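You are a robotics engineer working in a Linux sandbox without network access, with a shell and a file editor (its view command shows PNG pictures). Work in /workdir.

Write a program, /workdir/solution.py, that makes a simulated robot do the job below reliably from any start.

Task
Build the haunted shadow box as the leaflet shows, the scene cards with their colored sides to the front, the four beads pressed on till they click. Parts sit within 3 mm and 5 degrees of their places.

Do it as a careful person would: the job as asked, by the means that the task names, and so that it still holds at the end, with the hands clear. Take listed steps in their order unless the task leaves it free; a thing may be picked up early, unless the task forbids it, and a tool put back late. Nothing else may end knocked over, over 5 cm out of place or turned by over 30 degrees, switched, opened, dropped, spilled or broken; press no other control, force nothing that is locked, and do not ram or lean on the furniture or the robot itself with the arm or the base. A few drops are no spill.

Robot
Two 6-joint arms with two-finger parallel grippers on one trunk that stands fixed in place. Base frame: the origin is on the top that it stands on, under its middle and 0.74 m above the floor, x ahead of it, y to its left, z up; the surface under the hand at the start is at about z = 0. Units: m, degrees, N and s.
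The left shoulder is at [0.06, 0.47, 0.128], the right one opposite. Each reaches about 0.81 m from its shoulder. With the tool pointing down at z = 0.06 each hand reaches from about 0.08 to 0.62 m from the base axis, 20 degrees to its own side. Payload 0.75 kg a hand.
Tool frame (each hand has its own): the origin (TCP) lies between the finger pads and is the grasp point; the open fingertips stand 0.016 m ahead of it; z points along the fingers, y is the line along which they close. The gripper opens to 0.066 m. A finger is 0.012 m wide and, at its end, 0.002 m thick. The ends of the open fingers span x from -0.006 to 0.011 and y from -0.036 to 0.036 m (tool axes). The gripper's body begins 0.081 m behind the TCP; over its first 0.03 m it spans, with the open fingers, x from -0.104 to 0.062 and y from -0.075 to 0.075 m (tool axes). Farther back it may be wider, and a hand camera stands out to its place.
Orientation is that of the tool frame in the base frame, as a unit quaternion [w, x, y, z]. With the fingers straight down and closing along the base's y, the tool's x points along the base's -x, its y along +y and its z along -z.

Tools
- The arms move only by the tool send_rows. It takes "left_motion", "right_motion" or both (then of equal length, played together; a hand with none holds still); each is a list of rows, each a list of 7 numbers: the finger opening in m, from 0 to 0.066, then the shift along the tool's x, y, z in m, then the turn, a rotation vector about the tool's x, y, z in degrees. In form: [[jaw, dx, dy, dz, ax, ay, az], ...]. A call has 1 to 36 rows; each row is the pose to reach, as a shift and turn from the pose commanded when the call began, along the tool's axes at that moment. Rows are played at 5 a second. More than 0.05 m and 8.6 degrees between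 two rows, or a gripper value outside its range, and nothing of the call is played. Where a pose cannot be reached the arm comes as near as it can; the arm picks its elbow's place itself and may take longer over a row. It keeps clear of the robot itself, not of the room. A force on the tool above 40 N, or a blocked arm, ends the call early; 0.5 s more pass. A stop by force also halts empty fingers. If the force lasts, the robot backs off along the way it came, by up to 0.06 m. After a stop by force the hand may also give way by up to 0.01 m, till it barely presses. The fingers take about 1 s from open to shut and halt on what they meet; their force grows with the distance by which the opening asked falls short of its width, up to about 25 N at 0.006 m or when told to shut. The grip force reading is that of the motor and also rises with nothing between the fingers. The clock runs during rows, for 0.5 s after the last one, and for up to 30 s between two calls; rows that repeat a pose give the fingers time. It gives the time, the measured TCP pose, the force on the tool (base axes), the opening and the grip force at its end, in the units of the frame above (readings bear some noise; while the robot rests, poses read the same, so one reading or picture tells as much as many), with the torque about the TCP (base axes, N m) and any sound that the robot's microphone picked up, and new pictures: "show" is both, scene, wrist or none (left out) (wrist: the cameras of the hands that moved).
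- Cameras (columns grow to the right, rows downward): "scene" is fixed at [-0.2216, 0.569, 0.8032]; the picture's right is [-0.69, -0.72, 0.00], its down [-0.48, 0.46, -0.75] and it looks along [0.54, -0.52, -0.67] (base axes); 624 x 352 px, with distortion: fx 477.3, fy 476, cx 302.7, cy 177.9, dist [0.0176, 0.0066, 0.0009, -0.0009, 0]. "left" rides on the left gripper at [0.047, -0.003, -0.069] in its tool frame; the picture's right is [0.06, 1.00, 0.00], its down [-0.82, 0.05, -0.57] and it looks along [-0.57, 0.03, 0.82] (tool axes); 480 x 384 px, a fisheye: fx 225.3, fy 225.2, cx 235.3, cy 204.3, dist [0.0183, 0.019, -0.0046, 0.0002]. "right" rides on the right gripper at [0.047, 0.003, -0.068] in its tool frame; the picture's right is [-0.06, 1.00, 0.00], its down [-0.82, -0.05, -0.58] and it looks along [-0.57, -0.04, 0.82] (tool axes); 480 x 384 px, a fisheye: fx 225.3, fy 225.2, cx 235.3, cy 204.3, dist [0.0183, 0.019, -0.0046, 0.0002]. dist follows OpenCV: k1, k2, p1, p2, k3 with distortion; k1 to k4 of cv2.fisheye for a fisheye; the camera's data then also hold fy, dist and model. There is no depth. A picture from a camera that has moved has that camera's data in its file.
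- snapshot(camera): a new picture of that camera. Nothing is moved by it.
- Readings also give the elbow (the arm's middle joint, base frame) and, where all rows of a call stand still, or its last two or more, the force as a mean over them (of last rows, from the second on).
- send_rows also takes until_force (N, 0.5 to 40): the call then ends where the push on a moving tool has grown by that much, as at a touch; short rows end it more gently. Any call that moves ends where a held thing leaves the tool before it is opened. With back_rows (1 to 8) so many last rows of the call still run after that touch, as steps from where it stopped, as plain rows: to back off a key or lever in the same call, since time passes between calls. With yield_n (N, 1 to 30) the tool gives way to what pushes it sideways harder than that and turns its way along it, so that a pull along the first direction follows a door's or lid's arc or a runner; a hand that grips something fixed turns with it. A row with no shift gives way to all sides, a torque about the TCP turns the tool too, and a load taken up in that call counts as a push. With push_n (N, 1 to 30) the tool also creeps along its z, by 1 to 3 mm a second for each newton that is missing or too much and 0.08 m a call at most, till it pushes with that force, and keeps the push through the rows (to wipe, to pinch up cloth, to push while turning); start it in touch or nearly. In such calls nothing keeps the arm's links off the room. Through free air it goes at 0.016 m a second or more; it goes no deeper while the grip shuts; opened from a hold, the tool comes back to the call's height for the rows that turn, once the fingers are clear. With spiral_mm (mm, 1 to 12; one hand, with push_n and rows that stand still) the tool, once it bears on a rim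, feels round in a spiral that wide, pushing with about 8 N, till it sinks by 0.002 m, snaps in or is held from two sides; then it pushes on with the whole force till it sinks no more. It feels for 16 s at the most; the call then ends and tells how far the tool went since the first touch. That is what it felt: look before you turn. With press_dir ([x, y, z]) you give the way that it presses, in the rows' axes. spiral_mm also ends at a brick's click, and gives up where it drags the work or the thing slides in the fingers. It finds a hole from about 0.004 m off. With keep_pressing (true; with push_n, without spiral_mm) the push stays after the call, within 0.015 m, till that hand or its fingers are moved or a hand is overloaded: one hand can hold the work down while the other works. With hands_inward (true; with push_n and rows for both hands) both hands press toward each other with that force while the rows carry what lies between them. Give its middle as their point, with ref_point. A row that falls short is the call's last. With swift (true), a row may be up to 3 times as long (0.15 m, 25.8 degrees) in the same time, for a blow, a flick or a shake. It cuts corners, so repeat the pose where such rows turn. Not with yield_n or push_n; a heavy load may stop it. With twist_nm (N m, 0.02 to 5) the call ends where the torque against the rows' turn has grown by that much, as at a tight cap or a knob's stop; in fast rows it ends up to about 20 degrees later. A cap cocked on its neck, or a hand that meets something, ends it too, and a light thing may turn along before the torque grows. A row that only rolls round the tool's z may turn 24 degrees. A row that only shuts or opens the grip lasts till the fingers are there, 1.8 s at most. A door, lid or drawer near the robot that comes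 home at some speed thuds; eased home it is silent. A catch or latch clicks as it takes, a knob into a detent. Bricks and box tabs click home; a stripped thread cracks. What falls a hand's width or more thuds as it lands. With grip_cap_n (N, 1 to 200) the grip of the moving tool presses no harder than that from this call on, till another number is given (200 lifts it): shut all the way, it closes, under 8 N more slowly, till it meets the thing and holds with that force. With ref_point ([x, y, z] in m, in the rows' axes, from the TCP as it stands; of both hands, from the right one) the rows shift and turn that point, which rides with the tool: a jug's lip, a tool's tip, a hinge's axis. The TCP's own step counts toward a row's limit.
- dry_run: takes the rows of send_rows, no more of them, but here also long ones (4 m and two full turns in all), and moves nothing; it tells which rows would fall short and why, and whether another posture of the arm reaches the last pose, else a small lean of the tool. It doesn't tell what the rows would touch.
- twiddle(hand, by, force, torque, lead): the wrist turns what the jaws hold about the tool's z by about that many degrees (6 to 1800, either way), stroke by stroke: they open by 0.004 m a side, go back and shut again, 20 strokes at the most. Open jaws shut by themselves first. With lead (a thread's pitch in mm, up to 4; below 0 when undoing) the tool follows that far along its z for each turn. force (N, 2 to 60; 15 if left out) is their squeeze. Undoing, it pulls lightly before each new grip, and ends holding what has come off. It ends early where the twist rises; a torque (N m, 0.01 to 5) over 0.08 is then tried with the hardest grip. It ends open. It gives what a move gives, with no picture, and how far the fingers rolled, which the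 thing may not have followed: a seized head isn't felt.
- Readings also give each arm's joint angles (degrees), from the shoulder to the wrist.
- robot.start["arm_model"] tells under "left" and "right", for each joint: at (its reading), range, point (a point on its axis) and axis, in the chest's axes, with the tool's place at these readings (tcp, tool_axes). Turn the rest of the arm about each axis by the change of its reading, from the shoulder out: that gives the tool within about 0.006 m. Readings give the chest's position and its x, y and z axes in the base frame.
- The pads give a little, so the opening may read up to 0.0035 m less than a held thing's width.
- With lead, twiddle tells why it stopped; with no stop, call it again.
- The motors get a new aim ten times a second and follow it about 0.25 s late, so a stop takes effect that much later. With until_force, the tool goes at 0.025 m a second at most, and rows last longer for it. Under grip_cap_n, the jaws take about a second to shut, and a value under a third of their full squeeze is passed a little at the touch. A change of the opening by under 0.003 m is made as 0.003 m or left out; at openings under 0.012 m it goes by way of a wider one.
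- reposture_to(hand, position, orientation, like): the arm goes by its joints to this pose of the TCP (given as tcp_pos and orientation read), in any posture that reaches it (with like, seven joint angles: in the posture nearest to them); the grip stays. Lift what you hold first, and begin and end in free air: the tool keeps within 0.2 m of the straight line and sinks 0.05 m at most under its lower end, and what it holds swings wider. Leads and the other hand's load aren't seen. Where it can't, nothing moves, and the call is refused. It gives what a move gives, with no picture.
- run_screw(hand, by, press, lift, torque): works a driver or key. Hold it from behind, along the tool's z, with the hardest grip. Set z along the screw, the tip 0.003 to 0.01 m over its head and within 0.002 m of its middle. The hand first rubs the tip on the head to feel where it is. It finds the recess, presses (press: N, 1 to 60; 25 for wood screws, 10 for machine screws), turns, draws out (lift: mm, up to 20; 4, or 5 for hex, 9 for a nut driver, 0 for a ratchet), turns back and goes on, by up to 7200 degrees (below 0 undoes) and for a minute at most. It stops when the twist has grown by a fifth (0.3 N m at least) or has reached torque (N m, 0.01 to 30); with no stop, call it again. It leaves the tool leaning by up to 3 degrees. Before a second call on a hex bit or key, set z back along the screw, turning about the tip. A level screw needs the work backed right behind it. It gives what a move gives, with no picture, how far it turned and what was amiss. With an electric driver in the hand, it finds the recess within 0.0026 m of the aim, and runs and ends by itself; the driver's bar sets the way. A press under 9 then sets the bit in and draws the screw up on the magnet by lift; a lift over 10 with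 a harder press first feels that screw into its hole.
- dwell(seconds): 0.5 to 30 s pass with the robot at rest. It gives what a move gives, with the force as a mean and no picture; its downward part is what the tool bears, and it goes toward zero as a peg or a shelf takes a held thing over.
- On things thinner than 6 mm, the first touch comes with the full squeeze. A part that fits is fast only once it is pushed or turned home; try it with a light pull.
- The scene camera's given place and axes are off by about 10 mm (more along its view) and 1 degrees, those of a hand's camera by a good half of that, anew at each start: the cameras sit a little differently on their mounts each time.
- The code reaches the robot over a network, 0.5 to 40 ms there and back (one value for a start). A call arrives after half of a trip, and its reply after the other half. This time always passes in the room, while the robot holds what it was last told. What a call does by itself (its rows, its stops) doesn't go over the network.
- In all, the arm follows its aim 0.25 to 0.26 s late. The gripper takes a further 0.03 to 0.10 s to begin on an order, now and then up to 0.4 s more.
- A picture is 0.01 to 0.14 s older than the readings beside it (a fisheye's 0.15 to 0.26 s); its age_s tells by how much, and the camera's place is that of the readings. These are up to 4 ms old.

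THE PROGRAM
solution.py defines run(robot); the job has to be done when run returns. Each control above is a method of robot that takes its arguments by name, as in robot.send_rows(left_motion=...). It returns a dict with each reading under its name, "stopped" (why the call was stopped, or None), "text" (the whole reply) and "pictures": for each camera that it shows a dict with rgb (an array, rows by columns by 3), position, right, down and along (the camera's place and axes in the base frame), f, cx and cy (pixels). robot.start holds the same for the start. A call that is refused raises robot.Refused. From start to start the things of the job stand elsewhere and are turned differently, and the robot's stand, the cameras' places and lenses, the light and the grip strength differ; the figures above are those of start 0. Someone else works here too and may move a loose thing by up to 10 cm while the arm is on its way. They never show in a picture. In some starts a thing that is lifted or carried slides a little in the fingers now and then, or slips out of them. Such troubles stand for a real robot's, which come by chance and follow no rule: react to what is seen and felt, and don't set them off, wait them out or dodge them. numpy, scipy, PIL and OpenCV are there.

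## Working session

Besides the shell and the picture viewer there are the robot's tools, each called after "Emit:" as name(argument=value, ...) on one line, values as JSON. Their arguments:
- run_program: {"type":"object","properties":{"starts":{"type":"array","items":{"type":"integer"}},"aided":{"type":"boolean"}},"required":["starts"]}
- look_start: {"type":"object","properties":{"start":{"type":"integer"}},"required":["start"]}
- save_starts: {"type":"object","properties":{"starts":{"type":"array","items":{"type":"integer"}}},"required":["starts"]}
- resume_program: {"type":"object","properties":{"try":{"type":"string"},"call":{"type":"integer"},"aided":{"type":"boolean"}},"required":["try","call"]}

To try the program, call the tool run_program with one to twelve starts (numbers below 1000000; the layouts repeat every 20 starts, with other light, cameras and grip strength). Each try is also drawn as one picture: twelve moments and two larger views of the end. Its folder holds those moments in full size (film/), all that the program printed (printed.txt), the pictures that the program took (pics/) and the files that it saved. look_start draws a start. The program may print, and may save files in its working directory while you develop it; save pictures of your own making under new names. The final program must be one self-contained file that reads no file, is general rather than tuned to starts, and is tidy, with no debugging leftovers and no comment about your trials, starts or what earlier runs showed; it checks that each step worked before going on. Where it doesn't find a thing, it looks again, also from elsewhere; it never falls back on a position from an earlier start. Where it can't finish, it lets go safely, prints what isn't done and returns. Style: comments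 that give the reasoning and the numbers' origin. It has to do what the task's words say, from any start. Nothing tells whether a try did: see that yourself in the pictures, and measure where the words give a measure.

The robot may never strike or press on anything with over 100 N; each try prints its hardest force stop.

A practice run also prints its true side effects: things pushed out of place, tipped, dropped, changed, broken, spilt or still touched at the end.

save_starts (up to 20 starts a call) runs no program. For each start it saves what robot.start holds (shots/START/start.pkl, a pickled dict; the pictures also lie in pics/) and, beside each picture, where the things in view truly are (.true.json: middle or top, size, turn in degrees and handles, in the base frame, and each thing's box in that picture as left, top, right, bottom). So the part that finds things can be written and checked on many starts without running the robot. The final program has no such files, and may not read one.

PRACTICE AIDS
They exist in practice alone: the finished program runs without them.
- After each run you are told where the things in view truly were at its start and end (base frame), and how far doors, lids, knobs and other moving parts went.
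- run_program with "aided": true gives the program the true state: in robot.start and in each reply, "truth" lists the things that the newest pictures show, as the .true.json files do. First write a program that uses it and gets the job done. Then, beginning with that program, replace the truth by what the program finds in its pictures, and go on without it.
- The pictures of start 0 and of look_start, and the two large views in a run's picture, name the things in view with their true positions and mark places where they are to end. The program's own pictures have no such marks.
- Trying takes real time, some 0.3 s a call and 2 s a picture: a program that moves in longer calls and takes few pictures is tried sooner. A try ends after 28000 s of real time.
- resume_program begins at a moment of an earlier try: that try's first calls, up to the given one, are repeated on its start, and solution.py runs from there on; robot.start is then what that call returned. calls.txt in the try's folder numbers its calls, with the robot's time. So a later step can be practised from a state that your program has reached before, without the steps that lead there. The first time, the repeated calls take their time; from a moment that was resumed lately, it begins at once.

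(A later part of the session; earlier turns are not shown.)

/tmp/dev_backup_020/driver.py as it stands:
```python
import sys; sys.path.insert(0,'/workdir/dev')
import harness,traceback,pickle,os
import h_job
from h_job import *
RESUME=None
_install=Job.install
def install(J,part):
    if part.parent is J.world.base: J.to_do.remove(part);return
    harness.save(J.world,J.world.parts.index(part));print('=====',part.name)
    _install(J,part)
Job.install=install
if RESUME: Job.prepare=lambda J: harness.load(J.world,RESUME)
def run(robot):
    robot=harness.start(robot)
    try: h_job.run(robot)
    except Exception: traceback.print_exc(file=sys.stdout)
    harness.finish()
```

```bash
cd /workdir && cat dev/g_plan.py
```

```text
from f_world import *

SAFE_GAP = 16  # a moving arm strays up to about 10 mm from its path
SAFE_HEIGHT = 165  # over the pins, wherever the base may have been moved to
CHANGE_COST = 7  # a change of hands is as unwelcome as a squeeze through 2 mm of room


def ease(t):
    t = np.clip(t, 0, 1)
    return t * t * (3 - 2 * t)


def back(tool, distance):
    return tool @ pose(-distance * Z)


def quick_joints(arm, tool, margin=3):
    """Joint readings good enough for planning, or None if the pose is out of reach."""
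    if not within_limits(joints(arm.shoulder, tool), -12):
        return None
    q = arm.solve(tool, 2)
    return q if within_limits(q, margin) else None


class Planner:
    """Chooses grips, viewpoints and routes that the arms can reach and that keep clear of everything."""

    def __init__(self, world):
        self.world, self.known = world, {}

    def obstacles(self, *without):
        loose = [n for n in self.world.things if n not in without and all(n is not a.held for a in self.world.arms)]
        return Hulls.join([self.world.room] + [n.shape.hulls.moved(n.world()) for n in loose])

    def strain(self, arm, tools, hand, obstacles):
        """What it costs to take these tool poses in turn: infinite if one is out of reach or touches something."""
        qs = []
        for tool in tools:
            qs.append(quick_joints(arm, tool))
            if qs[-1] is None or abs(qs[-1][5] - qs[0][5]) > 90:
                return np.inf
        gap = min(arm.body(q, hand).gap(obstacles) for q in qs)
        if gap < 1.5:
            return np.inf
        room = np.minimum(np.array(qs) - JOINT_LOW, JOINT_HIGH - np.array(qs)).min(0)
        return (5 / gap) ** 2 + (6 / room.min()) ** 2 + (12 / room[2]) ** 2

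    def way_out(self, part):
        """The poses through which a part leaves its place."""
        rise = 22 if isinstance(part, (Wall, Card, Figure)) else 15
        return [part.world(), pose(rise * Z) @ part.world()]

    def pick_strain(self, arm, part, grip):
        if grip.sink and abs(part.world()[2, 0]) < 0.85:
            return np.inf
        tool = part.world() @ grip.tool
        tools = [back(tool, 60), back(tool, 25)] + [p @ grip.tool for p in self.way_out(part)]
        return self.strain(arm, tools, arm.hand_hulls(grip.jaw), self.obstacles(part))

    def way_in(self, part, angle, gate):
        """The poses through which a part comes to its seat: a gate in free air, just over the rim, and home."""
        seat = self.world.base.world() @ part.seat
        return [seat @ pose(lift, turn(angle * Z)) for lift in ((part.depth + 5) * Z + gate, (part.depth + 5) * Z, part.drop * Z)]

    def seating(self, arm, part, tool, jaw):
        """The best turn and gate for seating a part held with the tool at that pose in its frame, and the cost."""
        obstacles, hand, best = self.obstacles(part), arm.hand_hulls(jaw), (np.inf, None, None)
        for angle in part.turns:
            for gate in part.gates:
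                way = self.way_in(part, angle, gate)
                cost = self.strain(arm, [p @ tool for p in way] + [back(way[-1] @ tool, 40)], hand, obstacles)
                if cost < best[0]:
                    gap = part.shape.hulls.moved(way[0]).gap(obstacles)
                    best = min(best, (cost + (5 / max(gap, 0.1)) ** 2, angle, gate), key=lambda b: b[0])
        return best

    def round_seating(self, arm, part, grip):
        """The cost of seating with a grip. Grips that differ only by a turn of a round part are seated alike."""
        key = (arm, *np.round(grip.tool[2], 3)) if len(part.turns) > 1 else (arm, grip)
            self.known[key] = self.seating(arm, part, grip.tool, grip.jaw)[0] if grip.tool[2, 2] < 0 else np.inf

    def seatable(self, arm, part):
        """The grips with which an arm can seat a part, the best first."""
        if arm not in self.known:
            costs = [(grip.cost + self.round_seating(arm, part, grip), grip) for grip in part.grips]
            self.known[arm] = sorted((c for c in costs if c[0] < np.inf), key=lambda c: c[0])
        return self.known[arm]

    def meeting(self, giver, part, tool, jaw, grip):
        """The cost and the pose of a part, held with the tool at that pose in its frame, at which the other
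        hand can take it with the grip. The hands come from their own sides; free is a turn about y."""
        taker, obstacles, hand = giver.other, self.obstacles(part), giver.other.hand_hulls(grip.jaw)
        apart = unit((tool[:3, 3] - HAND * tool[:3, 2] - grip.tool[:3, 3] + HAND * grip.tool[:3, 2]) * giver.side)
        across = unit(np.cross(apart, 0.2 * tool[:3, 0] - tool[:3, 2] - grip.tool[:3, 2]))
        upright = np.array([across, apart, np.cross(across, apart)])
        middle, best = (tool[:3, 3] + grip.tool[:3, 3]) / 2, (np.inf, None)
        for place in ((200, -60, 290), (200, 0, 290), (200, 60, 290), (270, -60, 290), (270, 0, 290), (270, 60, 290)):
            for lean in (0, 25, 50):
                for sway, swing in ((0, 0), (-20, 0), (20, 0), (0, -25), (0, 25)):
                    rotation = turn(swing * Z) @ turn(-lean * Y) @ turn(sway * X) @ upright
                    at = pose(place - rotation @ middle, rotation)
                    if quick_joints(taker, at @ grip.tool) is None:
                        continue
                    strain = self.strain(giver, [at @ tool, back(at @ tool, 40)], giver.hand_hulls(jaw, part, tool), obstacles)
                    if strain < best[0]:
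                        held = Hulls.join([obstacles, giver.body(giver.solve(at @ tool, 2), giver.hand_hulls(jaw))])
                        strain += self.strain(taker, [back(at @ grip.tool, 70), at @ grip.tool], hand, held)
                        best = min(best, (strain, at), key=lambda b: b[0])
        return best

    def handover(self, giver, part, tool, jaw, count):
        """The first of count changes of hands after which a part can be seated: the cost of all, the part's
        pose and the other hand's grip."""
        taker = giver.other
        giving = Hulls.join([giver.hand_hulls(jaw).moved(back(tool, d)) for d in (0, 40)])
        wanted = self.seatable(taker, part) if count == 1 else [(g.cost, g) for g in part.spare_grips if not g.sink]
        for cost, grip in sorted(wanted, key=lambda w: w[0]):
            if min(taker.hand_hulls(grip.jaw).moved(back(grip.tool, d)).gap(giving) for d in (0, 25, 60)) < 6:
                continue
            if count > 1:
                if (taker, grip, count) not in self.known:
                    self.known[taker, grip, count] = self.handover(taker, part, grip.tool, grip.jaw, count - 1)[0]
                cost += self.known[taker, grip, count]
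            if cost < np.inf:
                strain, at = self.meeting(giver, part, tool, jaw, grip)
                if at is not None:
                    return cost + strain, at, grip
        return np.inf, None, None

    def first_grip(self, part):
        """The cost, the arm and the grip with which a part is best taken, and how often it then changes hands.
        If no grip leads to its seat, any will do: it can be set down the handier way up."""
        self.known = {}
        picks = sorted(((grip.cost + self.pick_strain(arm, part, grip), arm, grip)
                        for arm in self.world.arms for grip in part.grips + part.spare_grips), key=lambda p: p[0])
        best = (np.inf, *picks[0][1:], 0) if picks[0][0] < np.inf else (np.inf, None, None, 0)
        for count in (0, 1, 2):
            for cost, arm, grip in picks:
                cost += CHANGE_COST * count
                if cost >= best[0] - 2 * count:
                    break
                cost += self.handover(arm, part, grip.tool, grip.jaw, count)[0] if count else self.round_seating(arm, part, grip)
                best = min(best, (cost, arm, grip, count), key=lambda b: b[0])
        return best

    def next_hand(self, arm):
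        """What it costs to seat the held part, and None if that is best done as it is held; else its pose
        and the other hand's grip for a change."""
        self.known, part, tool = {}, arm.held, arm.grasp()
        best = (self.seating(arm, part, tool, arm.grip.jaw)[0] if tool[2, 2] < 0 else np.inf, None)
        for count in (1, 2):
            if best[0] > (CHANGE_COST + 2) * count:
                cost, at, grip = self.handover(arm, part, tool, arm.grip.jaw, count)
                best = min(best, (cost + CHANGE_COST * count, (at, grip)), key=lambda b: b[0])
        return best

    def pusher(self, part, spot, shifts, usual=None):
        """The arm, its pose and the point of its shut fingertips (in the tool's frame) with which a spot of a
        part is best pushed on and led through the shifts: as upright as can be. None if there is none."""
        obstacles, hand, best = self.obstacles(part), self.world.left.hand_hulls(0), (np.inf, None)
        for arm in self.world.arms:
            for heading in range(0, 360, 15):
                for lean in (0, 8, 16, 24, 32, 40, -8, -16, -24, -32, -40):
                    rotation = turn(heading * Z) @ turn(-lean * Y) @ DOWN
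                    point = np.array([PAD[0] - 4 * np.sign(np.round(rotation[2, 0], 3)), 0, FINGER[0, 2]])
                    tool = pose(spot - rotation @ point, rotation)
                    cost = (lean / 15) ** 2 + (arm is not usual)
                    if cost < best[0]:
                        cost += self.strain(arm, [pose(shift) @ tool for shift in shifts], hand, obstacles)
                        cost += np.abs(joints(arm.shoulder, tool) - arm.q).max() / 200
                        best = min(best, (cost, (arm, tool, point)), key=lambda b: b[0])
        return best[1]

    def dragging(self, part):
        """The level shift that brings a part farthest into the open without its running into anything, and
        the fingertip for it, which bears on the middle of the part's bulk."""
        world, obstacles, ways = part.world(), self.obstacles(part), []
        low, high = max(part.shape.boxes, key=lambda bounds: np.prod(bounds[1] - bounds[0]))
        spot = apply(world, (low + high) / 2) + min((high - low) / 2 / (np.abs(world[2, :3]) + 1e-6)) * Z
        gap = lambda shift: part.shape.hulls.moved(pose(shift + 3 * Z) @ world).gap(obstacles)
        for heading in range(0, 360, 15):
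            for length in range(10, 101, 10):
                shift = length * turn(heading * Z) @ X
                if gap(shift) < min(gap(0 * X), 0) - 1:
                    break
                end = apply(world, part.middle) + shift
                floor = self.world.under(end[None], part)[0]
                room = Hulls(box(end * [1, 1, 0] + floor * Z + 60 * Z - 1, end + 130 * Z)).gap(obstacles)
                beside = Hulls(box(end * [1, 1, 0] + floor * Z + 4 * Z - 1, end + 9 * Z)).gap(
                    Hulls(obstacles.corners[obstacles.corners[..., 2].max(1) > floor + 1]))
                ways.append((min(room, beside, 55) - length / 10, shift))
        for _, shift in sorted(ways, key=lambda way: -way[0])[:12]:
            pusher = self.pusher(part, spot, [40 * Z, 0 * Z, shift / 2, shift, shift + 40 * Z])
            if pusher:
                return shift, *pusher
        raise Setback(f"there is no way to take the {part.name}")

    def resting_place(self, arm):
        """The tool's pose that brings a held part down to a free patch of the table, the handiest way up
        that can be reached."""
        part, grasp, best = arm.held, arm.grasp(), (np.inf, None)
        obstacles, hand = self.obstacles(), arm.hand_hulls(arm.grip.jaw)
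        for rest in [*part.rests, *part.tilts()]:
            for heading in range(0, 360, 45):
                for spin in part.turns if rest.any() else [0]:
                    rotation = turn(heading * Z) @ turn(rest) @ turn(spin * Z)
                    for x, y in ((130, 120), (130, 200), (130, 280), (200, 400), (280, 500), (360, 500)):
                        at = pose((x, arm.side * y, 2 - (part.corners @ rotation[2]).min()), rotation)
                        tools = [at @ grasp, pose(40 * Z) @ at @ grasp, back(at @ grasp, 45)]
                        strain = self.strain(arm, tools, hand, obstacles) if tools[0][2, 2] < -0.3 else np.inf
                        if strain < best[0] and part.shape.hulls.moved(pose(15 * Z) @ at).gap(obstacles) > 12:
                            best = (strain, at @ grasp)
            if best[1] is not None:
                return best[1]
        raise Setback(f"there is no free place for the {part.name}")

    def route(self, arm, goal, partner=True):
        """Joint readings, a row each, along an arc to the goal, or None. The arcs differ in how far they lift
        the hand; if none will do, they are bent at random."""
        hand, start, obstacles = arm.load(), arm.q, self.obstacles()
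        if partner:
            obstacles = Hulls.join([obstacles, arm.other.body(arm.other.q, arm.other.load())])
        ends = [arm.body(q, hand) for q in (start, goal)]
        ends = [(body.corners[:-2].mean((0, 1)), body.gap(obstacles), body.corners[..., 2].min()) for body in ends]
        t, random, best = np.linspace(0, 1, 61)[:, None], np.random.default_rng(0), (-np.inf, None)
        for trial, lift in enumerate([0, 5, 10, 16, 23, 31, 40] + list(random.uniform(5, 35, 50))):
            delay, bump = min(lift / 70, 0.25), ease(t / 0.4) * ease((1 - t) / 0.4)
            path = start + (goal - start) * ease((t - delay) / (1 - 2 * delay))
            # The shoulder lifts until the upper arm stands upright, then the elbow; the wrist keeps the hand's slant.
            wanted = bump[:, 0] * lift
            by_shoulder = np.minimum(wanted, 6 * np.logaddexp(0, (path[:, 1] + 4) / 6))
            by_elbow = 1.2 * (wanted - by_shoulder)
            path[:, 1] -= by_shoulder
            path[:, 2] -= by_elbow
            path[:, 4] += (by_shoulder + by_elbow) * np.cos(np.radians(path[:, 3]))
            if trial > 6:
                path += bump * random.normal(size=6) * [12, 8, 15, 15, 15, 25]
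            path = np.clip(path, np.minimum(JOINT_LOW + 2, np.minimum(start, goal)), np.maximum(JOINT_HIGH - 2, np.maximum(start, goal)))
            path, spare = self.rows(arm, path), np.inf
            for q in np.vstack([path, (np.vstack([start, path[:-1]]) + path) / 2])[random.permutation(2 * len(path))]:
                body = arm.body(q, hand)
                middle, lowest = body.corners[:-2].mean((0, 1)), body.corners[..., 2].min()
                aside = [norm((middle - end[0])[:2]) for end in ends]
                gap = min([SAFE_GAP] + [end[1] - 2.5 + 0.2 * max(d - 15, 0) for end, d in zip(ends, aside)])
                height = min([SAFE_HEIGHT] + [end[2] - 25 + 0.8 * d for end, d in zip(ends, aside)])
                spare = min(spare, body.gap(obstacles) - gap, max(lowest - height, -2))
                if spare <= best[0]:
                    break
            best = max(best, (spare, path), key=lambda b: b[0])
            if best[0] >= 0 or trial >= 6 and best[0] >= -2:
                break
        return best[1] if best[0] > -5 else None

    @staticmethod
    def rows(arm, path):
        """Space a path into rows of at most 32 mm and 6.5 degrees that start and end gently."""
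        tools = np.array([links(arm.shoulder, q)[0] for q in path])
        shifts = np.linalg.norm(np.diff(tools[:, :3, 3], axis=0), axis=1)
        turns = np.degrees(Rotation.from_matrix(tools[:-1, :3, :3].transpose(0, 2, 1) @ tools[1:, :3, :3]).magnitude())
        length = np.r_[0, np.cumsum(np.max([shifts / 32, turns / 6.5, np.abs(np.diff(path, axis=0)).max(1) / 9], 0) + 1e-6)]
        speed = np.r_[0.25, 0.6, np.ones(int(np.ceil(max(length[-1] - 1.7, 0)))), 0.6, 0.25]
        return np.array([np.interp(np.cumsum(speed) / speed.sum() * length[-1], length, column) for column in path.T]).T

    def vantage(self, arm, points, keep_clear=(), ranges=(130, 170, 220, 280), elevations=(15, 30, 45, 60), taken=(), along=None):
        """Joint readings from which an arm's camera sees most of the points: from near by, from another side
        than the eyes already taken, and along a line if one is given. None if there are none."""
        middle, hand = points.mean(0), arm.hand_hulls(OPEN) if not arm.held else arm.load()
        obstacles = Hulls.join([self.obstacles(), *keep_clear])
        scene = [n for n in self.world.scene if arm.tool not in n.chain()]
        choices = []
        for heading in range(0, 360, 20):
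            for elevation in elevations:
                way = turn(heading * Z) @ turn(-elevation * Y) @ X
                fresh = min([1] + [0.3 + norm(np.cross(way, unit(eye - middle))) for eye in taken])
                fresh *= 1 if along is None else min(0.2 + abs(way @ along), 1)
                choices += [(fresh * 200 / (100 + distance), middle + distance * way) for distance in ranges]
        best = (0, None)
        for worth, eye in sorted(choices, key=lambda c: -c[0]):
            if worth <= best[0]:
                break
            seen = None
            for roll in (0, 40, -40, 80, -80, 180):
                # The fingers fill the picture's lower half, so the points go 20 degrees above its middle.
                sight = unit(middle - eye)
                right = unit(np.cross(Z, sight))
                axes = np.array([right, np.cross(sight, right), sight]).T @ turn(roll * Z) @ turn(-20 * X)
                q = quick_joints(arm, pose(eye, axes) @ inverse(arm.camera.local), 6)
                if q is None:
                    continue
                seen = 1 - hidden(points - 2 * sight, eye, scene).mean() if seen is None else seen
                value = worth * seen ** 2 - 0.0006 * np.abs(q - arm.q).max()
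                if value > best[0] and arm.body(q, hand).gap(obstacles) > SAFE_GAP + 4:
                    best = (value, q)
        return best[1]
```

```bash
cd /workdir && grep -l "no free route" runs/02[45]_*/printed.txt; for f in $(grep -l "no free route" runs/025_*/printed.txt); do echo == $f; grep -v "^checkpoint" $f | head -20; done; cat dev/driver.py
```

```text
import sys; sys.path.insert(0,'/workdir/dev')
import harness,traceback,pickle,os
import h_job
from h_job import *
h=harness.h
RESUME=None
ONLY=None   # part indices
DROPS={}    # part index: count
_install=Job.install
def install(J,part):
    w=J.world;k=w.parts.index(part)
    if not h.world: h.world=w;h.drops={w.parts[i]:n for i,n in DROPS.items()}
    if part.parent is w.base and not part.lost or ONLY and k not in ONLY: J.to_do.remove(part);return
    harness.save(w,k);print('=====',part.name)
    try: _install(J,part)
    except Setback as e:
        if not DROPS: raise
        print('FAILED',e);J.recover();J.persist('letting go',J.let_go);part.lost=True
Job.install=install
_go=Job.go_along
def go(arm,path):
    h.travelling=True
    try: _go(arm,path)
    finally: h.travelling=False
Job.go_along=staticmethod(go)
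def traced(name):
    f=getattr(Job,name)
    def g(J,*a):
        t=[(x['name'],np.round(np.array(x['centre'])*1000),np.round(np.array(x['size'])*1000),x['yaw']) for x in h.truth or [] if getattr(a[0],'name','?').split()[0] in x['name']] if name=='pick' else ''
        print('STEP',name,getattr(a[0],'name',''),f'[{h.n}] pic {len(h.log)}',t if name=='pick' and a[0].was_lost else '',apply(a[0].world(),a[0].middle).round() if name=='pick' and a[0].was_lost else '')
        if name=='find': a[0].was_lost=True
        return f(J,*a)
    setattr(Job,name,g)
Part.was_lost=False
for n in ('find','pick','hand_over','examine','set_down','drag'):
    if hasattr(Job,n): traced(n)
MISS=0
if MISS:
    h.inject=None;_aim=Job.aim;_tap=Job.tap_in
    def tap(J,arm,*a):
        if isinstance(arm.held,Figure) and not hasattr(arm.held,'missed'): arm.held.missed=1;h.inject=MISS*turn(h.rng.uniform(0,360)*Z)@X;print('dbg inject',h.inject)
        return _tap(J,arm,*a)
    Job.tap_in=tap
    Job.aim=lambda J,arm,angle,shift,tilt=(0,0,0):_aim(J,arm,angle,shift+(0 if h.inject is None else h.inject),tilt)
    def pr(*a,**k):
        if a[0]=='probe': h.inject=None
        print(*a,**k)
    h_job.print=pr
if RESUME: Job.prepare=lambda J: harness.load(J.world,RESUME)
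if ONLY or DROPS: Job.inspect=lambda J: None
def run(robot):
    h.rng=np.random.default_rng(int(robot.start['pictures']['left']['rgb'].sum()))
    robot=harness.start(robot)
    try: h_job.run(robot)
    except Exception: traceback.print_exc(file=sys.stdout)
    harness.finish()
```

```bash
cd /workdir && cat dev/e_arm.py
```

```text
from c_parts import *
from d_vision import *

# The arm as its motors reckon it (from robot.start["arm_model"]). Joints: waist, shoulder, elbow,
# forearm roll, wrist pitch, tool roll.
UPPER_ARM, FOREARM, HAND = np.array([59.55, 0, 300]), 300, 199.8
# The limits keep off the stops, off a straight wrist, and off an elbow so straight that a millimetre of
# reach takes more than a degree.
JOINT_LOW = np.array([-120, -80, 28, -120, 12, -172])
JOINT_HIGH = np.array([120, 67, 170, 120, 123, 172])
FOREARM_HULL = Hulls(box((-38, -38, -330), (38, 38, 30)))
ELBOW_HULL = Hulls(box((-16, -62, 240), (85, 62, 320)))
OPEN = 66
DOWN = np.diag([-1.0, 1, -1])
PAD = np.array([3.3, 0, 11.5])  # the fingers toe in, so they grip just behind their tips
TOE_IN = 0.1
EMPTY = 0.9  # shut on nothing the opening reads 0, on the thinnest part 1.9

# How the true arm differs from that: mean and spread of six joint offsets, of the shift and tilt of the
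# arm's foot, of the shift and turn of the tool, of three joints' give under load, and of two links' lengths.
FLAW_MEAN = np.array([0, 0, 0, 0, 0, 0, -3.5, 0, -1.5, 0, 0, 0, 0.2, 0, -0.5, 0, -0.2, 0, 0.1, -0.6, 1, 0, 0])
FLAW_SPREAD = np.array([1.5, 1, 1, 3, 2.5, 3.5, 2.5, 2.5, 2, 0.3, 0.4, 0.05, 0.4, 0.4, 0.6, 0.2, 0.2, 0.2, 0.6, 1, 3, 1.5, 1.5])

# How far each joint rests from its command: a constant, sag per load, and friction, plain and per load.
LAG_MEAN = np.array([(0, 0, -0.2, 0), (0, 1.35, -0.05, -0.87), (0.05, 1.5, -0.18, -0.62), (0, 3, -0.08, 0), (0, 3, -0.12, 0), (0, 0, -0.33, 0)])
LAG_SPREAD = np.array([(0.03, 0, 0.05, 0), (0.2, 0.4, 0.1, 0.2), (0.15, 0.4, 0.08, 0.1), (0.05, 2, 0.05, 0), (0.1, 2, 0.05, 0),
                       (0.08, 0, 0.08, 0)])

# Degrees that each joint gives per N m, from pressing the fingers on the table.
GIVE = np.array([0.2, 0.2, 0.2, 1.1, 1.1, 1.1])


class Setback(Exception):
    """A step didn't go as planned. The job takes stock and goes on from how things are."""


def links(shoulder, q, stretch=(0, 0)):
    """The tool's pose, and the load that the arm's weight puts on each joint (in about 10 N m)."""
    r0 = turn(q[0] * Z)
    r1 = r0 @ turn(q[1] * Y)
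    r2 = r1 @ turn(q[2] * Y)
    r3 = r2 @ turn(q[3] * Z)
    r5 = r3 @ turn(q[4] * Y) @ turn(q[5] * Z)
    upper, fore, hand = r1 @ UPPER_ARM * (1 + stretch[0] / 306), r2[:, 2] * (FOREARM + stretch[1]), r5[:, 2] * HAND
    moments = np.array([0 * hand, 2.2 * upper + 1.3 * fore + hand / 2, 1.3 * fore + hand / 2, hand / 2, hand / 2, 0 * hand])
    axes = np.array([Z, r0[:, 1], r0[:, 1], r2[:, 2], r3[:, 1], Z])
    return pose(shoulder + upper + fore + hand, r5), (axes[:, 1] * moments[:, 0] - axes[:, 0] * moments[:, 1]) / 1000


def joints(shoulder, tool):
    """Joint angles for a tool pose, with the elbow up."""
    wrist = tool[:3, 3] - HAND * tool[:3, 2] - shoulder
    upper, bend = norm(UPPER_ARM), np.arctan2(UPPER_ARM[0], UPPER_ARM[2])
    elbow = np.arccos(np.clip((wrist @ wrist - upper ** 2 - FOREARM ** 2) / (2 * upper * FOREARM), -1, 1))
    lean = np.arctan2(norm(wrist[:2]), wrist[2]) - np.arctan2(FOREARM * np.sin(elbow), upper + FOREARM * np.cos(elbow))
    q = np.degrees([np.arctan2(wrist[1], wrist[0]), lean - bend, elbow + bend])
    r = (turn(q[0] * Z) @ turn((q[1] + q[2]) * Y)).T @ tool[:3, :3]
    return np.r_[q, np.degrees([np.arctan2(r[1, 2], r[0, 2]), np.arccos(np.clip(r[2, 2], -1, 1)), np.arctan2(r[2, 1], -r[2, 0])])]


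def within_limits(q, margin=0):
    return (q > JOINT_LOW + margin).all() and (q < JOINT_HIGH - margin).all()


class Arm:
    """An arm with its hand and camera. Poses given to it are true ones: it makes up for the flaws that the
    pictures have shown, and for the joints' sag and friction, which it learns as it moves."""

    def __init__(self, robot, name):
        self.robot, self.name = robot, name
        self.side = 1 if name == "left" else -1
        self.shoulder = np.array([60, 470 * self.side, 128.0])
        self.flaws, self.nudge = FLAW_MEAN.copy(), np.eye(4)
        self.lag, self.lag_doubt = LAG_MEAN.copy(), np.array([np.diag(s ** 2) for s in LAG_SPREAD])
        self.tool = Node("palm", np.eye(4), None, palm_shape())
        self.fingers = [Node("finger", np.eye(4), self.tool, finger_shape(side)) for side in (-1, 1)]
        self.camera = Node("camera", np.eye(4), self.tool)
        self.pinch = Node("pinch", pose(PAD), self.tool)
        self.command, self.adrift, self.jaw, self.held, self.other = None, True, OPEN, None, None
        self.snaps, self.retreat = 0, []
        self.read(robot.start)

    def true_pose(self, q, flaws=None):
        f = self.flaws if flaws is None else flaws
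        load = links(self.shoulder, q)[1]
        tool = links(np.zeros(3), q + f[:6] + load * f[[18, 18, 19, 20, 20, 20]], f[21:23])[0]
        return pose(self.shoulder) @ twist(f[6:12]) @ tool @ twist(f[12:18])

    def flaw_effects(self):
        back = inverse(self.true_pose(self.q))
        return np.array([twist_of(back @ self.true_pose(self.q, self.flaws + step)) / 0.01
                         for step in 0.01 * np.eye(len(self.flaws))]).T

    def solve(self, target, rounds=4):
        """The joint readings at which the tool truly is at the target."""
        target = target @ inverse(self.nudge)
        guess = target
        for _ in range(rounds):
            guess = guess @ inverse(self.true_pose(joints(self.shoulder, guess))) @ target
        return joints(self.shoulder, guess)

    def reaches(self, target, margin=0):
        return within_limits(self.solve(target), margin)

    def leaning(self, target):
        """The target, with the fingers leaning away from the shoulder as far as it takes to reach it."""
        axis = unit(np.cross(target[:3, 3] - self.shoulder, Z))
        for angle in range(0, 70, 3):
            leant = pose(target[:3, 3], turn(axis * angle) @ target[:3, :3])
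            if self.reaches(leant, 5):
                return leant
        return target

    def read(self, reply):
        self.reply = reply
        w, x, y, z = reply[self.name + "_orientation"]
        read = pose(1000 * np.array(reply[self.name + "_tcp_pos"]), Rotation.from_quat([x, y, z, w]).as_matrix())
        # The joint angles are given to 0.1 degrees and pin the tool's turn better than its quaternion does.
        angles = np.array(reply[self.name + "_joint angles"])[[0, 1, 3, 4, 5, 6]] * np.array([-self.side, 1, 1] * 2)[[0, 1, 2, 3, 4, 0]]
        read = read @ pose(rotation=turn(0.5 * turn_of(inverse(read) @ links(self.shoulder, angles)[0])))
        self.q = joints(self.shoulder, read)
        self.opening = 1000 * reply[self.name + "_opening"]
        self.tool.local = self.true_pose(self.q) @ self.nudge
        for finger, side in zip(self.fingers, (-1, 1)):
            finger.local = pose(side * self.opening / 2 * Y)

    def here(self):
        return self.tool.local.copy()

    def lag_terms(self, q, way):
        load = links(self.shoulder, q)[1]
        return np.array([np.ones(6), load, way, way * np.abs(load)]).T

    def learn_lag(self, terms, lag, noise):
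        for j in np.flatnonzero(np.abs(terms[:, 2]) == 1):
            doubt = self.lag_doubt[j]
            doubt[0, 0] += 0.015 ** 2
            gain = doubt @ terms[j] / (terms[j] @ doubt @ terms[j] + noise ** 2)
            self.lag[j] += gain * np.clip(lag[j] - self.lag[j] @ terms[j], -0.5, 0.5)
            doubt -= np.outer(gain, terms[j] @ doubt)

    def call(self, control, **arguments):
        """A stop makes the pose that each arm has reached its new command. After a row that falls short, the
        command isn't known."""
        try:
            reply = getattr(self.robot, control)(**arguments)
        except self.robot.Refused as refusal:
            self.command, self.adrift = links(self.shoulder, self.q)[0], True
            raise Setback(f"the {self.name} arm refused a move: {refusal}") from refusal
        self.snaps += sum(line.startswith("heard") and "snap" in line for line in reply["text"].splitlines())
        for arm in (self, self.other):
            arm.read(reply)
            if reply["stopped"]:
                arm.command, arm.adrift = links(arm.shoulder, arm.q)[0], True
        if reply["stopped"]:
            raise Setback(f"the {self.name} arm {reply['stopped']}")
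        if control == "send_rows" and "out of reach" in reply["text"]:
            self.anchor_command()
            raise Setback(f"the {self.name} arm fell short of a pose")

    def anchor_command(self):
        """Rows count from the commanded pose, which no reading tells; only reposture_to sets it outright."""
        q = self.q - (self.lag * self.lag_terms(self.q, np.zeros(6))).sum(1)
        self.command, self.adrift = links(self.shoulder, q)[0], False
        self.call("reposture_to", hand=self.name, position=(self.command[:3, 3] / 1000).tolist(),
                  orientation=np.roll(Rotation.from_matrix(self.command[:3, :3]).as_quat(), 1).tolist(),
                  like=list(self.reply[self.name + "_joint angles"]))

    def send(self, commands):
        """Play commanded poses, in as many rows and calls as it takes."""
        poses = [self.command]
        for command in commands:
            step = twist_of(inverse(poses[-1]) @ command)
            parts = int(max(norm(step[:3]) / 48, norm(step[3:]) / 8.3)) + 1
            poses += [poses[-1] @ twist(step * k / parts) for k in range(1, parts + 1)]
        for first in range(1, len(poses), 36):
            batch = poses[first:first + 36]
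            rows = [[self.jaw / 1000, *(twist_of(inverse(self.command) @ p) / [1000, 1000, 1000, 1, 1, 1]).tolist()] for p in batch]
            self.command = batch[-1]
            self.call("send_rows", **{self.name + "_motion": rows})

    def hand_hulls(self, jaw, part=None, grasp=None):
        """The hand's bodies in the tool's frame, with a part held by a grasp (the tool in the part's frame)."""
        hulls = [finger.shape.hulls.moved(pose(side * jaw / 2 * Y)) for finger, side in zip(self.fingers, (-1, 1))]
        return Hulls.join(hulls + [self.tool.shape.hulls] + ([part.shape.hulls.moved(inverse(grasp))] if part else []))

    def grasp(self):
        return inverse(self.pinch.local @ self.held.local)

    def load(self):
        if self.held:
            return self.hand_hulls(self.opening, self.held, self.grasp())
        return self.hand_hulls(max(self.opening, self.jaw))

    def body(self, q, hand):
        """The bodies of the hand with what it carries and, last, of the forearm and the elbow, at these joint readings."""
        tool = self.true_pose(q)
        forearm = pose(tool[:3, 3] - HAND * tool[:3, 2], turn(q[0] * Z) @ turn((q[1] + q[2]) * Y))
        upper_arm = pose(self.shoulder, turn(q[0] * Z) @ turn(q[1] * Y))
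        return Hulls.join([hand.moved(tool), FOREARM_HULL.moved(forearm), ELBOW_HULL.moved(upper_arm)])

    def levers(self, q, point):
        """How a point that rides with the tool shifts, and how the tool turns, per degree of each joint."""
        poses = [self.true_pose(q + step) @ pose(point) for step in np.vstack([np.zeros(6), 0.01 * np.eye(6)])]
        return np.array([np.r_[p[:3, 3] - poses[0][:3, 3], turn_of(p @ inverse(poses[0]))] for p in poses[1:]]).T / 0.01

    def follow(self, path, rest=1, free=True):
        """Go along joint readings, a row each. Each joint's command leads it by the joint's friction."""
        commands, start, last = [self.command], self.q, self.q
        for q in path:
            terms = self.lag_terms(q, np.clip((q - last) / 0.02, -1, 1))
            aim, last = q - (self.lag * terms).sum(1), q
            commands.append(links(self.shoulder, aim)[0])
        self.send(commands[1:] + commands[-1:] * rest)
        if free and not self.adrift:
            self.learn_lag(terms * (np.abs(last - start) > 0.15)[:, None], self.q - aim, 0.25)

    def line(self, target, step, start=None):
        """Joint readings along a straight line, eased at both ends. The tool rolls whichever way round
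        keeps its joint off the stop."""
        start = self.here() if start is None else start
        change = inverse(start) @ target
        axis = np.cross(Z, change[:3, 2])
        swing = unit(axis) * np.degrees(np.arctan2(norm(axis), change[2, 2]))
        roll = turn_of(turn(-swing) @ change[:3, :3])[2]
        for roll in (roll, roll - np.sign(roll) * 360):
            length = max(norm(change[:3, 3]) / step, np.hypot(norm(swing), roll) / min(6.5, step / 3))
            if length > 2.5:
                speed = np.r_[0.4, np.ones(int(np.ceil(length - 0.8))), 0.4]
            else:
                speed = np.ones(max(1, int(np.ceil(length))))
            path = np.array([self.solve(start @ pose(t * change[:3, 3], turn(t * swing) @ turn(t * roll * Z)))
                             for t in np.cumsum(speed) / speed.sum()])
            if np.abs(np.diff(np.r_[self.solve(start)[5], path[:, 5]])).max() < 90 and within_limits(path[-1], -1.5):
                return list(path)
        raise Setback(f"the {self.name} arm cannot reach {np.round(target[:3, 3])}")

    def move(self, *targets, step=32, jaw=None, rest=1, free=True):
        """Straight lines through the targets, at step mm a row."""
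        if jaw is not None:
            self.jaw = jaw
        if norm((targets[-1] - self.here())[:3, 3]) > 100:
            self.nudge = np.eye(4)
        path, start = [], self.true_pose(self.q) @ self.nudge
        for target in targets:
            path, start = path + self.line(target, step, start), target
        self.follow(path, rest, free)

    def settle(self, target, point, within=0.5, tries=5):
        """Correct the pose until a point that rides with the tool is that near, seen from above, to where the
        target puts it. The big joints stick and jump, so the wrist makes up the last 2.5 mm."""
        for _ in range(tries):
            miss = np.r_[apply(target, point) - apply(self.here(), point), turn_of(target @ inverse(self.here()))]
            if norm(miss[:3]) > 25:
                raise Setback(f"the {self.name} arm is held up")
            if norm(miss[:2]) > 2.5 or abs(miss[2]) > 2.5 or norm(miss[3:]) > 1.5:
                self.move(target, step=8)
            elif norm(miss[:2]) > within or abs(miss[5]) > 0.8 * within + 0.1:
                levers = self.levers(self.q, point)[[0, 1, 5], 3:]
                self.follow([self.q + np.r_[0, 0, 0, np.linalg.solve(levers.T @ levers + 0.02 * np.eye(3), levers.T @ miss[[0, 1, 5]])]])
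            else:
                break

    def press(self, target, point, force):
        """Go to the target and lean on it with a force at a point that rides with the tool. The joints are
        springs: each is told to go past by what it gives under its share of the force."""
        q = self.solve(target)
        torque = force @ np.degrees(self.levers(q, point)[:3]) / 1000
        self.follow(np.linspace(self.q, q + GIVE * torque, 5)[1:], rest=2, free=False)

    def relax(self):
        """Stay here and take the strain off the joints."""
        self.follow([self.q], free=False)

    def set_jaw(self, jaw):
        self.jaw = jaw
        self.send([self.command] * 2)

    def view(self, picture=None):
        picture = picture or self.robot.snapshot(camera=self.name)["pictures"][self.name]
        view = View(picture, self.camera)
        view.own = {self.tool, *self.fingers}
        return view

    def mask_fingers(self, view):
        for finger, side in zip(self.fingers, (-1, 1)):
            view.cover(apply(finger.world(), FINGER * [1, side, 1]), 2)
        return view

    def find_camera(self):
        """The camera sits some millimetres off its stated place; the fingers in its picture tell where."""
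        picture = self.robot.start["pictures"][self.name]
        axes = np.array([picture["right"], picture["down"], picture["along"]], float).T
        stated = pose(1000 * np.array(picture["position"]), Rotation.from_matrix(axes).as_matrix())
        self.camera.local = inverse(links(self.shoulder, self.q)[0]) @ stated
        covariance, view = variances([6, 6, 6, 0.5, 0.5, 0.5]), self.view(picture)
        fit = Fit([view], self.fingers, [self.camera], covariance, [])
        self.camera.local = candidates([view], self.fingers, self.camera, covariance, [])[0]
        fit.run()
        for jaw in (36, 16):
            self.set_jaw(jaw)
            fit = Fit([self.view()], self.fingers, [self.camera], fit.covariance, []).run((3, 2, 1.5))
        self.jaw = OPEN
```

```bash
cd /workdir && ls runs/025_start*/ | head -30; grep -c "no free route" runs/02[0-5]_*/*.txt | grep -v ":0"; f=$(grep -l "no free route" runs/025_*/*.txt | head -1); grep -n -B6 -A8 "no free route" $f | cut -c1-160 | head -70
```

```text
runs/025_start0/:
calls.txt
cp_14.pkl
cp_15.pkl
cp_16.pkl
cp_17.pkl
cp_2.pkl
cp_9.pkl
dbg.txt
film
film.png
fit
log.pkl
moves.pkl
pics
printed.txt
solution.py

runs/025_start11/:
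calls.txt
cp_14.pkl
cp_15.pkl
cp_16.pkl
cp_17.pkl
cp_2.pkl
cp_9.pkl
dbg.txt
film
film.png
fit
runs/025_start11/dbg.txt:1
runs/025_start6/dbg.txt:2
runs/025_start8/dbg.txt:1
264-grip ghost 37.6 38.6 30.5
265-  [175] t=302.2 left rows 7 at [272.8  70.3 306.8] err [-0.94 -0.46  0.31] rot 0.35 F [ 2.8 -4.   0. ] jaw 24.1 contact
266-  [176] t=305.7 right rows 9 at [203.1  -6.8 182.2] err [ 0.57 -0.27 -0.13] rot 0.29 F [-1.7 -4.4 -0.2] jaw 37.6 
267-  [177] fit pics [57] base:0.66/29 wall:1.00/3 roof:0.97/40 pumpkin:1.00/5
268-  [178] t=309.2 right rows 14 at [218.9   1.2  96.4] err [ 0.29 -0.02  0.44] rot 0.21 F [-1.5 -5.6  0. ] jaw 37.6 
269-  [179] t=313.6 left rows 16 at [344.6 365.4 283.2] err [-1.19 -1.01 -0.87] rot 0.17 F [-1.  -0.1 -2.8] jaw 66.0 
270:ghost: there is no free route for the left arm
271-  [181] t=317.4 right rows 4 at [218.7   1.6  96.1] err [0.27 0.55 0.03] rot 0.2 F [ 1.5  7.  -0.2] jaw 37.6 
272-  [182] t=320.3 left rows 11 at [268.4 142.5 186.5] err [-0.2   0.52 -0.81] rot 0.43 F [-0.5 -0.6  1.8] jaw 66.0 
273-  [183] fit pics [58] base:0.91/169 roof:0.96/134 pumpkin:1.00/6
274-       palm [-0.12 -0.2  -0.31 -0.05 -0.11  0.12] +- [1.8  1.62 0.95 0.09 0.1  0.19]
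275-  [184] t=321.9 left rows 4 at [254.7 123.3 178.6] err [ 0.43 -0.05 -0.28] rot 0.29 F [ 1.4 -0.8  1.7] jaw 66.0 
276-  [186] fit pics [59, 60] base:0.90/328 wall:0.80/15 roof:0.93/149 pumpkin:0.88/51 ghost:0.86/115
277-       palm [ 0.09  0.44 -0.25 -0.16 -0.01 -0.08] +- [1.76 1.58 1.01 0.1  0.11 0.18]
278-       palm [ 0.06 -0.26 -0.04 -0.11 -0.    0.02] +- [1.57 1.79 0.71 0.1  0.06 0.19]
```

```bash
cd /workdir && cat dev/harness.py; cat dev/t_plan.py; cat dev/t_x4.py
```

```text
"""practice only: logs calls, pictures and fits"""
import sys,pickle,time,os,copy
import numpy as np,cv2
import d_vision,e_arm,f_world,devv
from a_geom import *
np.set_printoptions(precision=2,suppress=True,linewidth=220)
class H: pass
h=H();h.n=0;h.pic=0;h.log=[];h.moves=[];h.truth=None;h.time=0;h.draw=True;h.world=None;h.drops={};h.travelling=False
class Robot:
    def __init__(s,r): s._r=r;s.start=r.start;s.Refused=r.Refused
    def __getattr__(s,k):
        f=getattr(s._r,k)
        def g(**kw):
            fake=False
            for a in (h.world.arms if h.world and k=='send_rows' else ()):
                rows=kw.get(a.name+'_motion')
                if rows and a.held and len(rows)>8 and h.travelling and h.drops.get(a.held,0)>0 and h.rng.random()<.7:
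                    h.drops[a.held]-=1;j=int(h.rng.integers(2,len(rows)-1));fake=True
                    kw[a.name+'_motion']=rows[:j]+[[min(.066,a.opening/1000+.02)]+r[1:] for r in rows[j:j+2]]
                    print('DROP',a.held.name,'row',j,'of',len(rows))
            o=f(**kw)
            if fake: o=dict(o);o['stopped']='dropped it (practice)'
            h.n+=1;h.time=o.get('time',h.time)
            if o.get('truth'): h.truth=o['truth']
            if o.get('stopped') or 'short' in o['text'] or 'heard' in o['text'] or o.get('sound'): print(f'[{h.n}] {k}:',o.get('stopped'),'|',' '.join(l for l in o['text'].split('\n') if not l.startswith(('left_','right_','chest','time')))[:500],o.get('sound',''))
            if k=='snapshot':
                p=dict(o['pictures'][kw['camera']]);p['hand']=kw['camera'];p['truth']=o.get('truth');p['call']=h.n;o['pictures'][kw['camera']]=p;h.log.append(p);p['i']=len(h.log)-1
            return o
        return g
def start(robot,n0=0):
    sys.stdout=open('dbg.txt','w',buffering=1);os.makedirs('fit',exist_ok=True);h.n=n0
    return Robot(robot)
_view=e_arm.Arm.view
def view(s,picture=None):
    v=_view(s,picture)
    if picture is None:
        p=h.log[-1];p['q']=s.q.copy();p['opening']=s.opening;v.p=p
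    return v
e_arm.Arm.view=view
_follow=e_arm.Arm.follow
def follow(s,path,rest=1,free=True):
    q0=s.q.copy();c0=s.command.copy();r=_follow(s,path,rest,free)
    prev=path[-2] if len(path)>1 else q0
    h.moves.append(dict(n=h.n,hand=s.name,q0=q0,goal=path[-1],way=np.clip((path[-1]-prev)/.02,-1,1),cmd=e_arm.joints(s.shoulder,s.command),c0=c0,c1=s.command.copy(),q=s.q.copy(),free=free,rows=len(path),force=s.reply[s.name+'_ft_force'],held=s.held.name if s.held else None))
    e=s.true_pose(s.q)[:3,3]-s.true_pose(path[-1])[:3,3]
    print(f'  [{h.n}] t={h.time} {s.name} rows {len(path)} at',s.here()[:3,3].round(1),'err',e,'rot',round(norm(turn_of(inverse(s.true_pose(s.q))@s.true_pose(path[-1]))),2),'F',np.array(s.reply[s.name+'_ft_force']),'jaw',round(s.opening,1),'' if free else 'contact')
    return r
e_arm.Arm.follow=follow
_commit=f_world.World.commit
def commit(w,fit):
    d=fit.drift().reshape(-1,6);_commit(w,fit)
    print(f'  [{h.n}] fit pics',[v.p['i'] for v in fit.views],' '.join(f'{n.name}:{fit.support(n)[0]:.2f}/{fit.support(n)[1]}' for n in fit.targets if fit.support(n)[1]))
    for n,x in zip(fit.free,d):
        if np.abs(x).max()>.25: print('      ',n.name,x,'+-',np.sqrt(np.diag(fit.covariance))[6*fit.free.index(n):][:6])
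    for v in fit.views: note(w,v,fit)
f_world.World.commit=commit
def note(w,v,fit=None):
    v.p['cam']=v.camera.world();v.p['poses']=[(n.name,n.world()) for n in w.boards+w.parts+[n for a in w.arms for n in (a.tool,*a.fingers)]];v.p['mount']=v.camera.local.copy()
    if fit is not None and h.draw: cv2.imwrite(f'fit/{v.p["i"]:03d}_{v.p["hand"]}.jpg',devv.draw(fit,v)[::-1,::-1,::-1],[1,88])
def finish():
    pickle.dump(h.log,open('log.pkl','wb'));pickle.dump(h.moves,open('moves.pkl','wb'));print('calls',h.n,'pics',len(h.log),'time',h.time,'cpu',time.process_time())
def save(w,name):
    S=dict(n=h.n,doubt=w.doubt,room=w.room.corners,boards=[b.local for b in w.boards],
      parts=[(w.boards.index(p.parent) if p.parent in w.boards else None,p.local) for p in w.parts],
      arms=[{**{k:getattr(a,k) for k in ('flaws','nudge','lag','lag_doubt','command','adrift','jaw')},'cam':a.camera.local} for a in w.arms])
    pickle.dump(S,open(f'cp_{name}.pkl','wb'));print('checkpoint',name,'call',h.n)
def load(w,path):
    S=pickle.load(open(path,'rb'));h.n=S['n'];w.doubt=S['doubt'];w.room=f_world.Hulls(S['room'])
    for b,l in zip(w.boards,S['boards']): b.local=l
    for p,(k,l) in zip(w.parts,S['parts']): p.parent=None if k is None else w.boards[k];p.local=l
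    for a,d in zip(w.arms,S['arms']):
        a.camera.local=d.pop('cam')
        for k,v in d.items(): setattr(a,k,v)
        a.read(a.reply)
import pickle,time,sys,json,glob
from g_plan import *
np.set_printoptions(precision=1,suppress=True,linewidth=200)
class Fake: pass
def world(s):
    r=Fake();r.start=pickle.load(open(f'../shots/{s}/start.pkl','rb'));w=World(r)
    for a in w.arms:
        p=r.start['pictures'][a.name];a.camera.local=inverse(links(a.shoulder,a.q)[0])@pose(1000*np.array(p['position']),Rotation.from_matrix(np.array([p['right'],p['down'],p['along']],float).T).as_matrix())
    T=json.load(open(glob.glob(f'../shots/{s}/**/*scene.true.json',recursive=True)[0]))['things']
    g=lambda n:[pose([t['centre'][0]*1000,t['centre'][1]*1000,0],turn(Z*(t['yaw']+90))) for t in T if n in t['name']][0]
    w.base.local=g('base');w.rack.local=g('purple')@pose((0,35,0));w.tray.local=g('roof')@pose((-51,-34,0))
    w.room=Hulls.join([room_hulls(),leaflet_hulls(w.rack.local[0,3]+150)])
    return w
def show(g):
    if g is None: return None
    R=g.tool[:3,:3];return f'pad{apply(g.tool,PAD)} z{R[:,2]*10} x{R[:,0]*10}'
if __name__=='__main__':
  for s in eval(sys.argv[1]):
    w=world(s);P=Planner(w);print('start',s,twist_of(w.base.local)[[0,1,5]])
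    for part in w.parts:
        if len(sys.argv)<3 or any(k in part.name for k in sys.argv[2].split(',')):
          t=time.time();c,arm,g,how=P.first_grip(part)
          if len(sys.argv)>2 or c>10.5 : print(f'  {part.name:12s} {how} {c:5.1f}',arm and arm.name,show(g),f'{time.time()-t:.1f}s',flush=True)
        part.parent,part.local=w.base,part.seat.copy()
from t_plan import *
import multiprocessing as mp
def job(s):
    w=world(s);P=Planner(w);out=[]
    for a in w.arms: a.q=np.array([-20*a.side,-14,95,0,90,0.]);a.tool.local=a.true_pose(a.q)
    for part in w.parts:
        if isinstance(part,(Wall,Figure)):
            c,arm,g,how=P.first_grip(part)
            while how:
                arm.held,arm.grip,arm.opening=part,g,g.width;part.parent,part.local=arm.pinch,inverse(g.tool@pose(PAD))
                c,ch=P.next_hand(arm)
                if not ch: break
                at,g2=ch;arm.q=arm.solve(at@arm.grasp());arm.tool.local=arm.true_pose(arm.q);t=arm.other;t.opening=t.jaw=66
                t.q=np.array([-20*t.side,-14,95,0,90,0.]);t.tool.local=t.true_pose(t.q)
                pts=apply(part.world(),part.shape.at[::len(part.shape.at)//25]);t0=time.time()
                q=P.vantage(t,pts,[arm.body(arm.q,arm.load())],elevations=range(-30,76,15),along=arm.here()[:3,1])
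                if q is None: out.append(f'{part.name} NONE')
                else:
                    eye=apply(t.true_pose(q),t.camera.local[:3,3]);r1=P.route(t,q);t.q=q;t.tool.local=t.true_pose(q);q2=t.solve(back(part.world()@g2.tool,70));r2=P.route(t,q2)
                    out.append(f'{part.name} d{norm(eye-pts.mean(0)):.0f} c{abs(unit(eye-pts.mean(0))@arm.here()[:3,1]):.2f} r{None if r1 is None else len(r1)},{None if r2 is None else len(r2)} {time.time()-t0:.0f}s')
                arm.held=None;arm,g=t,g2
            for a in w.arms: a.held=None
        part.parent,part.local=w.base,part.seat.copy()
    return f'{s}: '+' | '.join(out)
with mp.Pool(2) as p:
    for o in p.imap(job,(0,3,8,12)): print(o,flush=True)
```

```bash
cd /workdir && grep -n "thud" runs/02[0-5]_*/dbg.txt runs/02[0-5]_*/calls.txt runs/019_*/dbg.txt 2>/dev/null | cut -c1-300 | head; grep -n -B14 -A12 "thud" runs/025_start6/dbg.txt | cut -c1-190
```

```text
runs/022_start0/dbg.txt:73:[36] send_rows: dropped it (practice) | right joints allow a turn about the tool's z of: [50.0, -290.0] heard: thud 
runs/022_start0/dbg.txt:235:[138] send_rows: dropped it (practice) | right joints allow a turn about the tool's z of: [240.0, -100.0] heard: thud 
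runs/022_start0/dbg.txt:846:[563] send_rows: dropped it (practice) | right joints allow a turn about the tool's z of: [20.0, -330.0] heard: thud stops so far: 1, the hardest at 41 N 
runs/022_start1/dbg.txt:159:[94] send_rows: dropped it (practice) | right joints allow a turn about the tool's z of: [200.0, -150.0] heard: thud 
runs/022_start1/dbg.txt:434:[268] send_rows: dropped it (practice) | right joints allow a turn about the tool's z of: [260.0, -80.0] heard: thud 
runs/022_start2/dbg.txt:71:[34] send_rows: dropped it (practice) | right joints allow a turn about the tool's z of: [130.0, -210.0] heard: thud 
runs/022_start2/dbg.txt:272:[168] send_rows: dropped it (practice) | right joints allow a turn about the tool's z of: [260.0, -80.0] heard: thud 
runs/022_start3/dbg.txt:107:[57] send_rows: dropped it (practice) | right joints allow a turn about the tool's z of: [220.0, -130.0] heard: thud 
runs/022_start3/dbg.txt:182:[106] send_rows: dropped it (practice) | right joints allow a turn about the tool's z of: [220.0, -120.0] heard: thud 
runs/023_start10/dbg.txt:670:[475] send_rows: dropped it (practice) | right joints allow a turn about the tool's z of: [90.0, -250.0] heard: thud 
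403-  [290] t=518.8 right rows 7 at [190.2  19.7  96. ] err [ 0.96 -0.52 -0.28] rot 0.33 F [ 1.3  0.5 -2.7] jaw 49.6 contact
404-  [292] fit pics [88, 89] base:0.93/354 wall:0.75/4 roof:0.95/42 pumpkin:0.96/70 ghost:0.90/109
405-       ghost [ 0.1   0.24 -0.04  0.14 -0.56  0.22] +- [0.41 0.22 0.46 0.45 0.72 0.66]
406-end [ 0.24  0.28 -0.04  0.14 -0.56  0.22] (np.float64(0.8990825688073395), 109) 0.917095408989833
407-checkpoint 16 call 292
408-===== cat
409-STEP pick cat [292] pic 90  
410-  [294] t=528.2 right rows 37 at [ 250.1 -265.1  116.9] err [-0.97  0.02  0.05] rot 0.27 F [ 0.3 -0.1  2.1] jaw 65.6 
411-  [295] fit pics [90] tray:1.00/43 candle:1.00/35 bead:0.94/31 bead:0.97/33 bat:0.88/56 cat:0.96/28
412-       cat [-0.41  0.03  0.   -0.   -0.2   0.04] +- [0.31 0.98 0.2  0.5  0.5  0.56]
413-  [296] t=530.2 right rows 5 at [ 259.3 -264.3   83.7] err [-0.6   0.74  0.56] rot 0.33 F [-0.9 -0.1  2.7] jaw 28.8 
414-  [297] t=531.9 right rows 5 at [ 266.7 -265.3   58.9] err [-0.2  -0.39 -0.21] rot 0.44 F [-1.2  0.8  1.3] jaw 28.8 
415-grip cat 18.599999999999998 19.2 33.5
416-  [299] t=535.0 right rows 6 at [ 266.4 -265.5   79.6] err [-0.47  0.1  -1.07] rot 0.19 F [-0.3 -0.1 -2.2] jaw 18.6 contact
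417:[300] send_rows: None | right joints allow a turn about the tool's z of: [260.0, -80.0] heard: thud 
418-  [300] t=540.5 right rows 20 at [195.3 -83.9 103. ] err [1.7  0.17 0.39] rot 0.36 F [ 0.1 -0.8  0.7] jaw 18.6 
419-  [302] t=552.2 left rows 47 at [147.5  15.9 176.7] err [ 0.21 -0.41  0.78] rot 0.42 F [-0.8 -0.8  1.3] jaw 65.9 
420-  [303] fit pics [91] base:0.93/177 wall:1.00/68 roof:0.84/38 pumpkin:0.88/32 ghost:0.97/34
421-       palm [ 0.22 -0.27 -0.06  0.06  0.07 -0.01] +- [1.1  1.69 1.36 0.17 0.05 0.14]
422-  [304] t=553.9 left rows 5 at [142.6  16.9 117.5] err [-0.44  0.02 -0.24] rot 0.64 F [-0.7 -1.2  0.8] jaw 65.9 
423-  [306] fit pics [92, 93] base:0.90/176 wall:0.95/95 roof:0.97/38 pumpkin:0.87/47 ghost:0.85/101 cat:0.73/51
424-       palm [-0.85  0.83 -0.13 -0.23 -0.13  0.04] +- [1.23 1.69 1.23 0.15 0.06 0.15]
425-       pinch [-0.18 -0.16  2.31 -0.3  -0.52  0.16] +- [0.27 0.42 0.53 1.16 0.58 0.9 ]
426-slid [-0.18 -0.16  2.31 -0.3  -0.52  0.16]
427-  [307] t=555.2 right rows 1 at [193.4 -84.7 103.8] err [ 0.24 -0.46 -1.08] rot 0.39 F [ 0.9  5.1 -0.6] jaw 18.6 
428-  [308] t=557.1 right rows 6 at [193.6 -84.   82.4] err [ 0.35  0.25 -0.48] rot 0.4 F [-0.1 -0.1  2.5] jaw 18.6 
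429-dbg inject [ 0.17 -2.19  0.  ]
```

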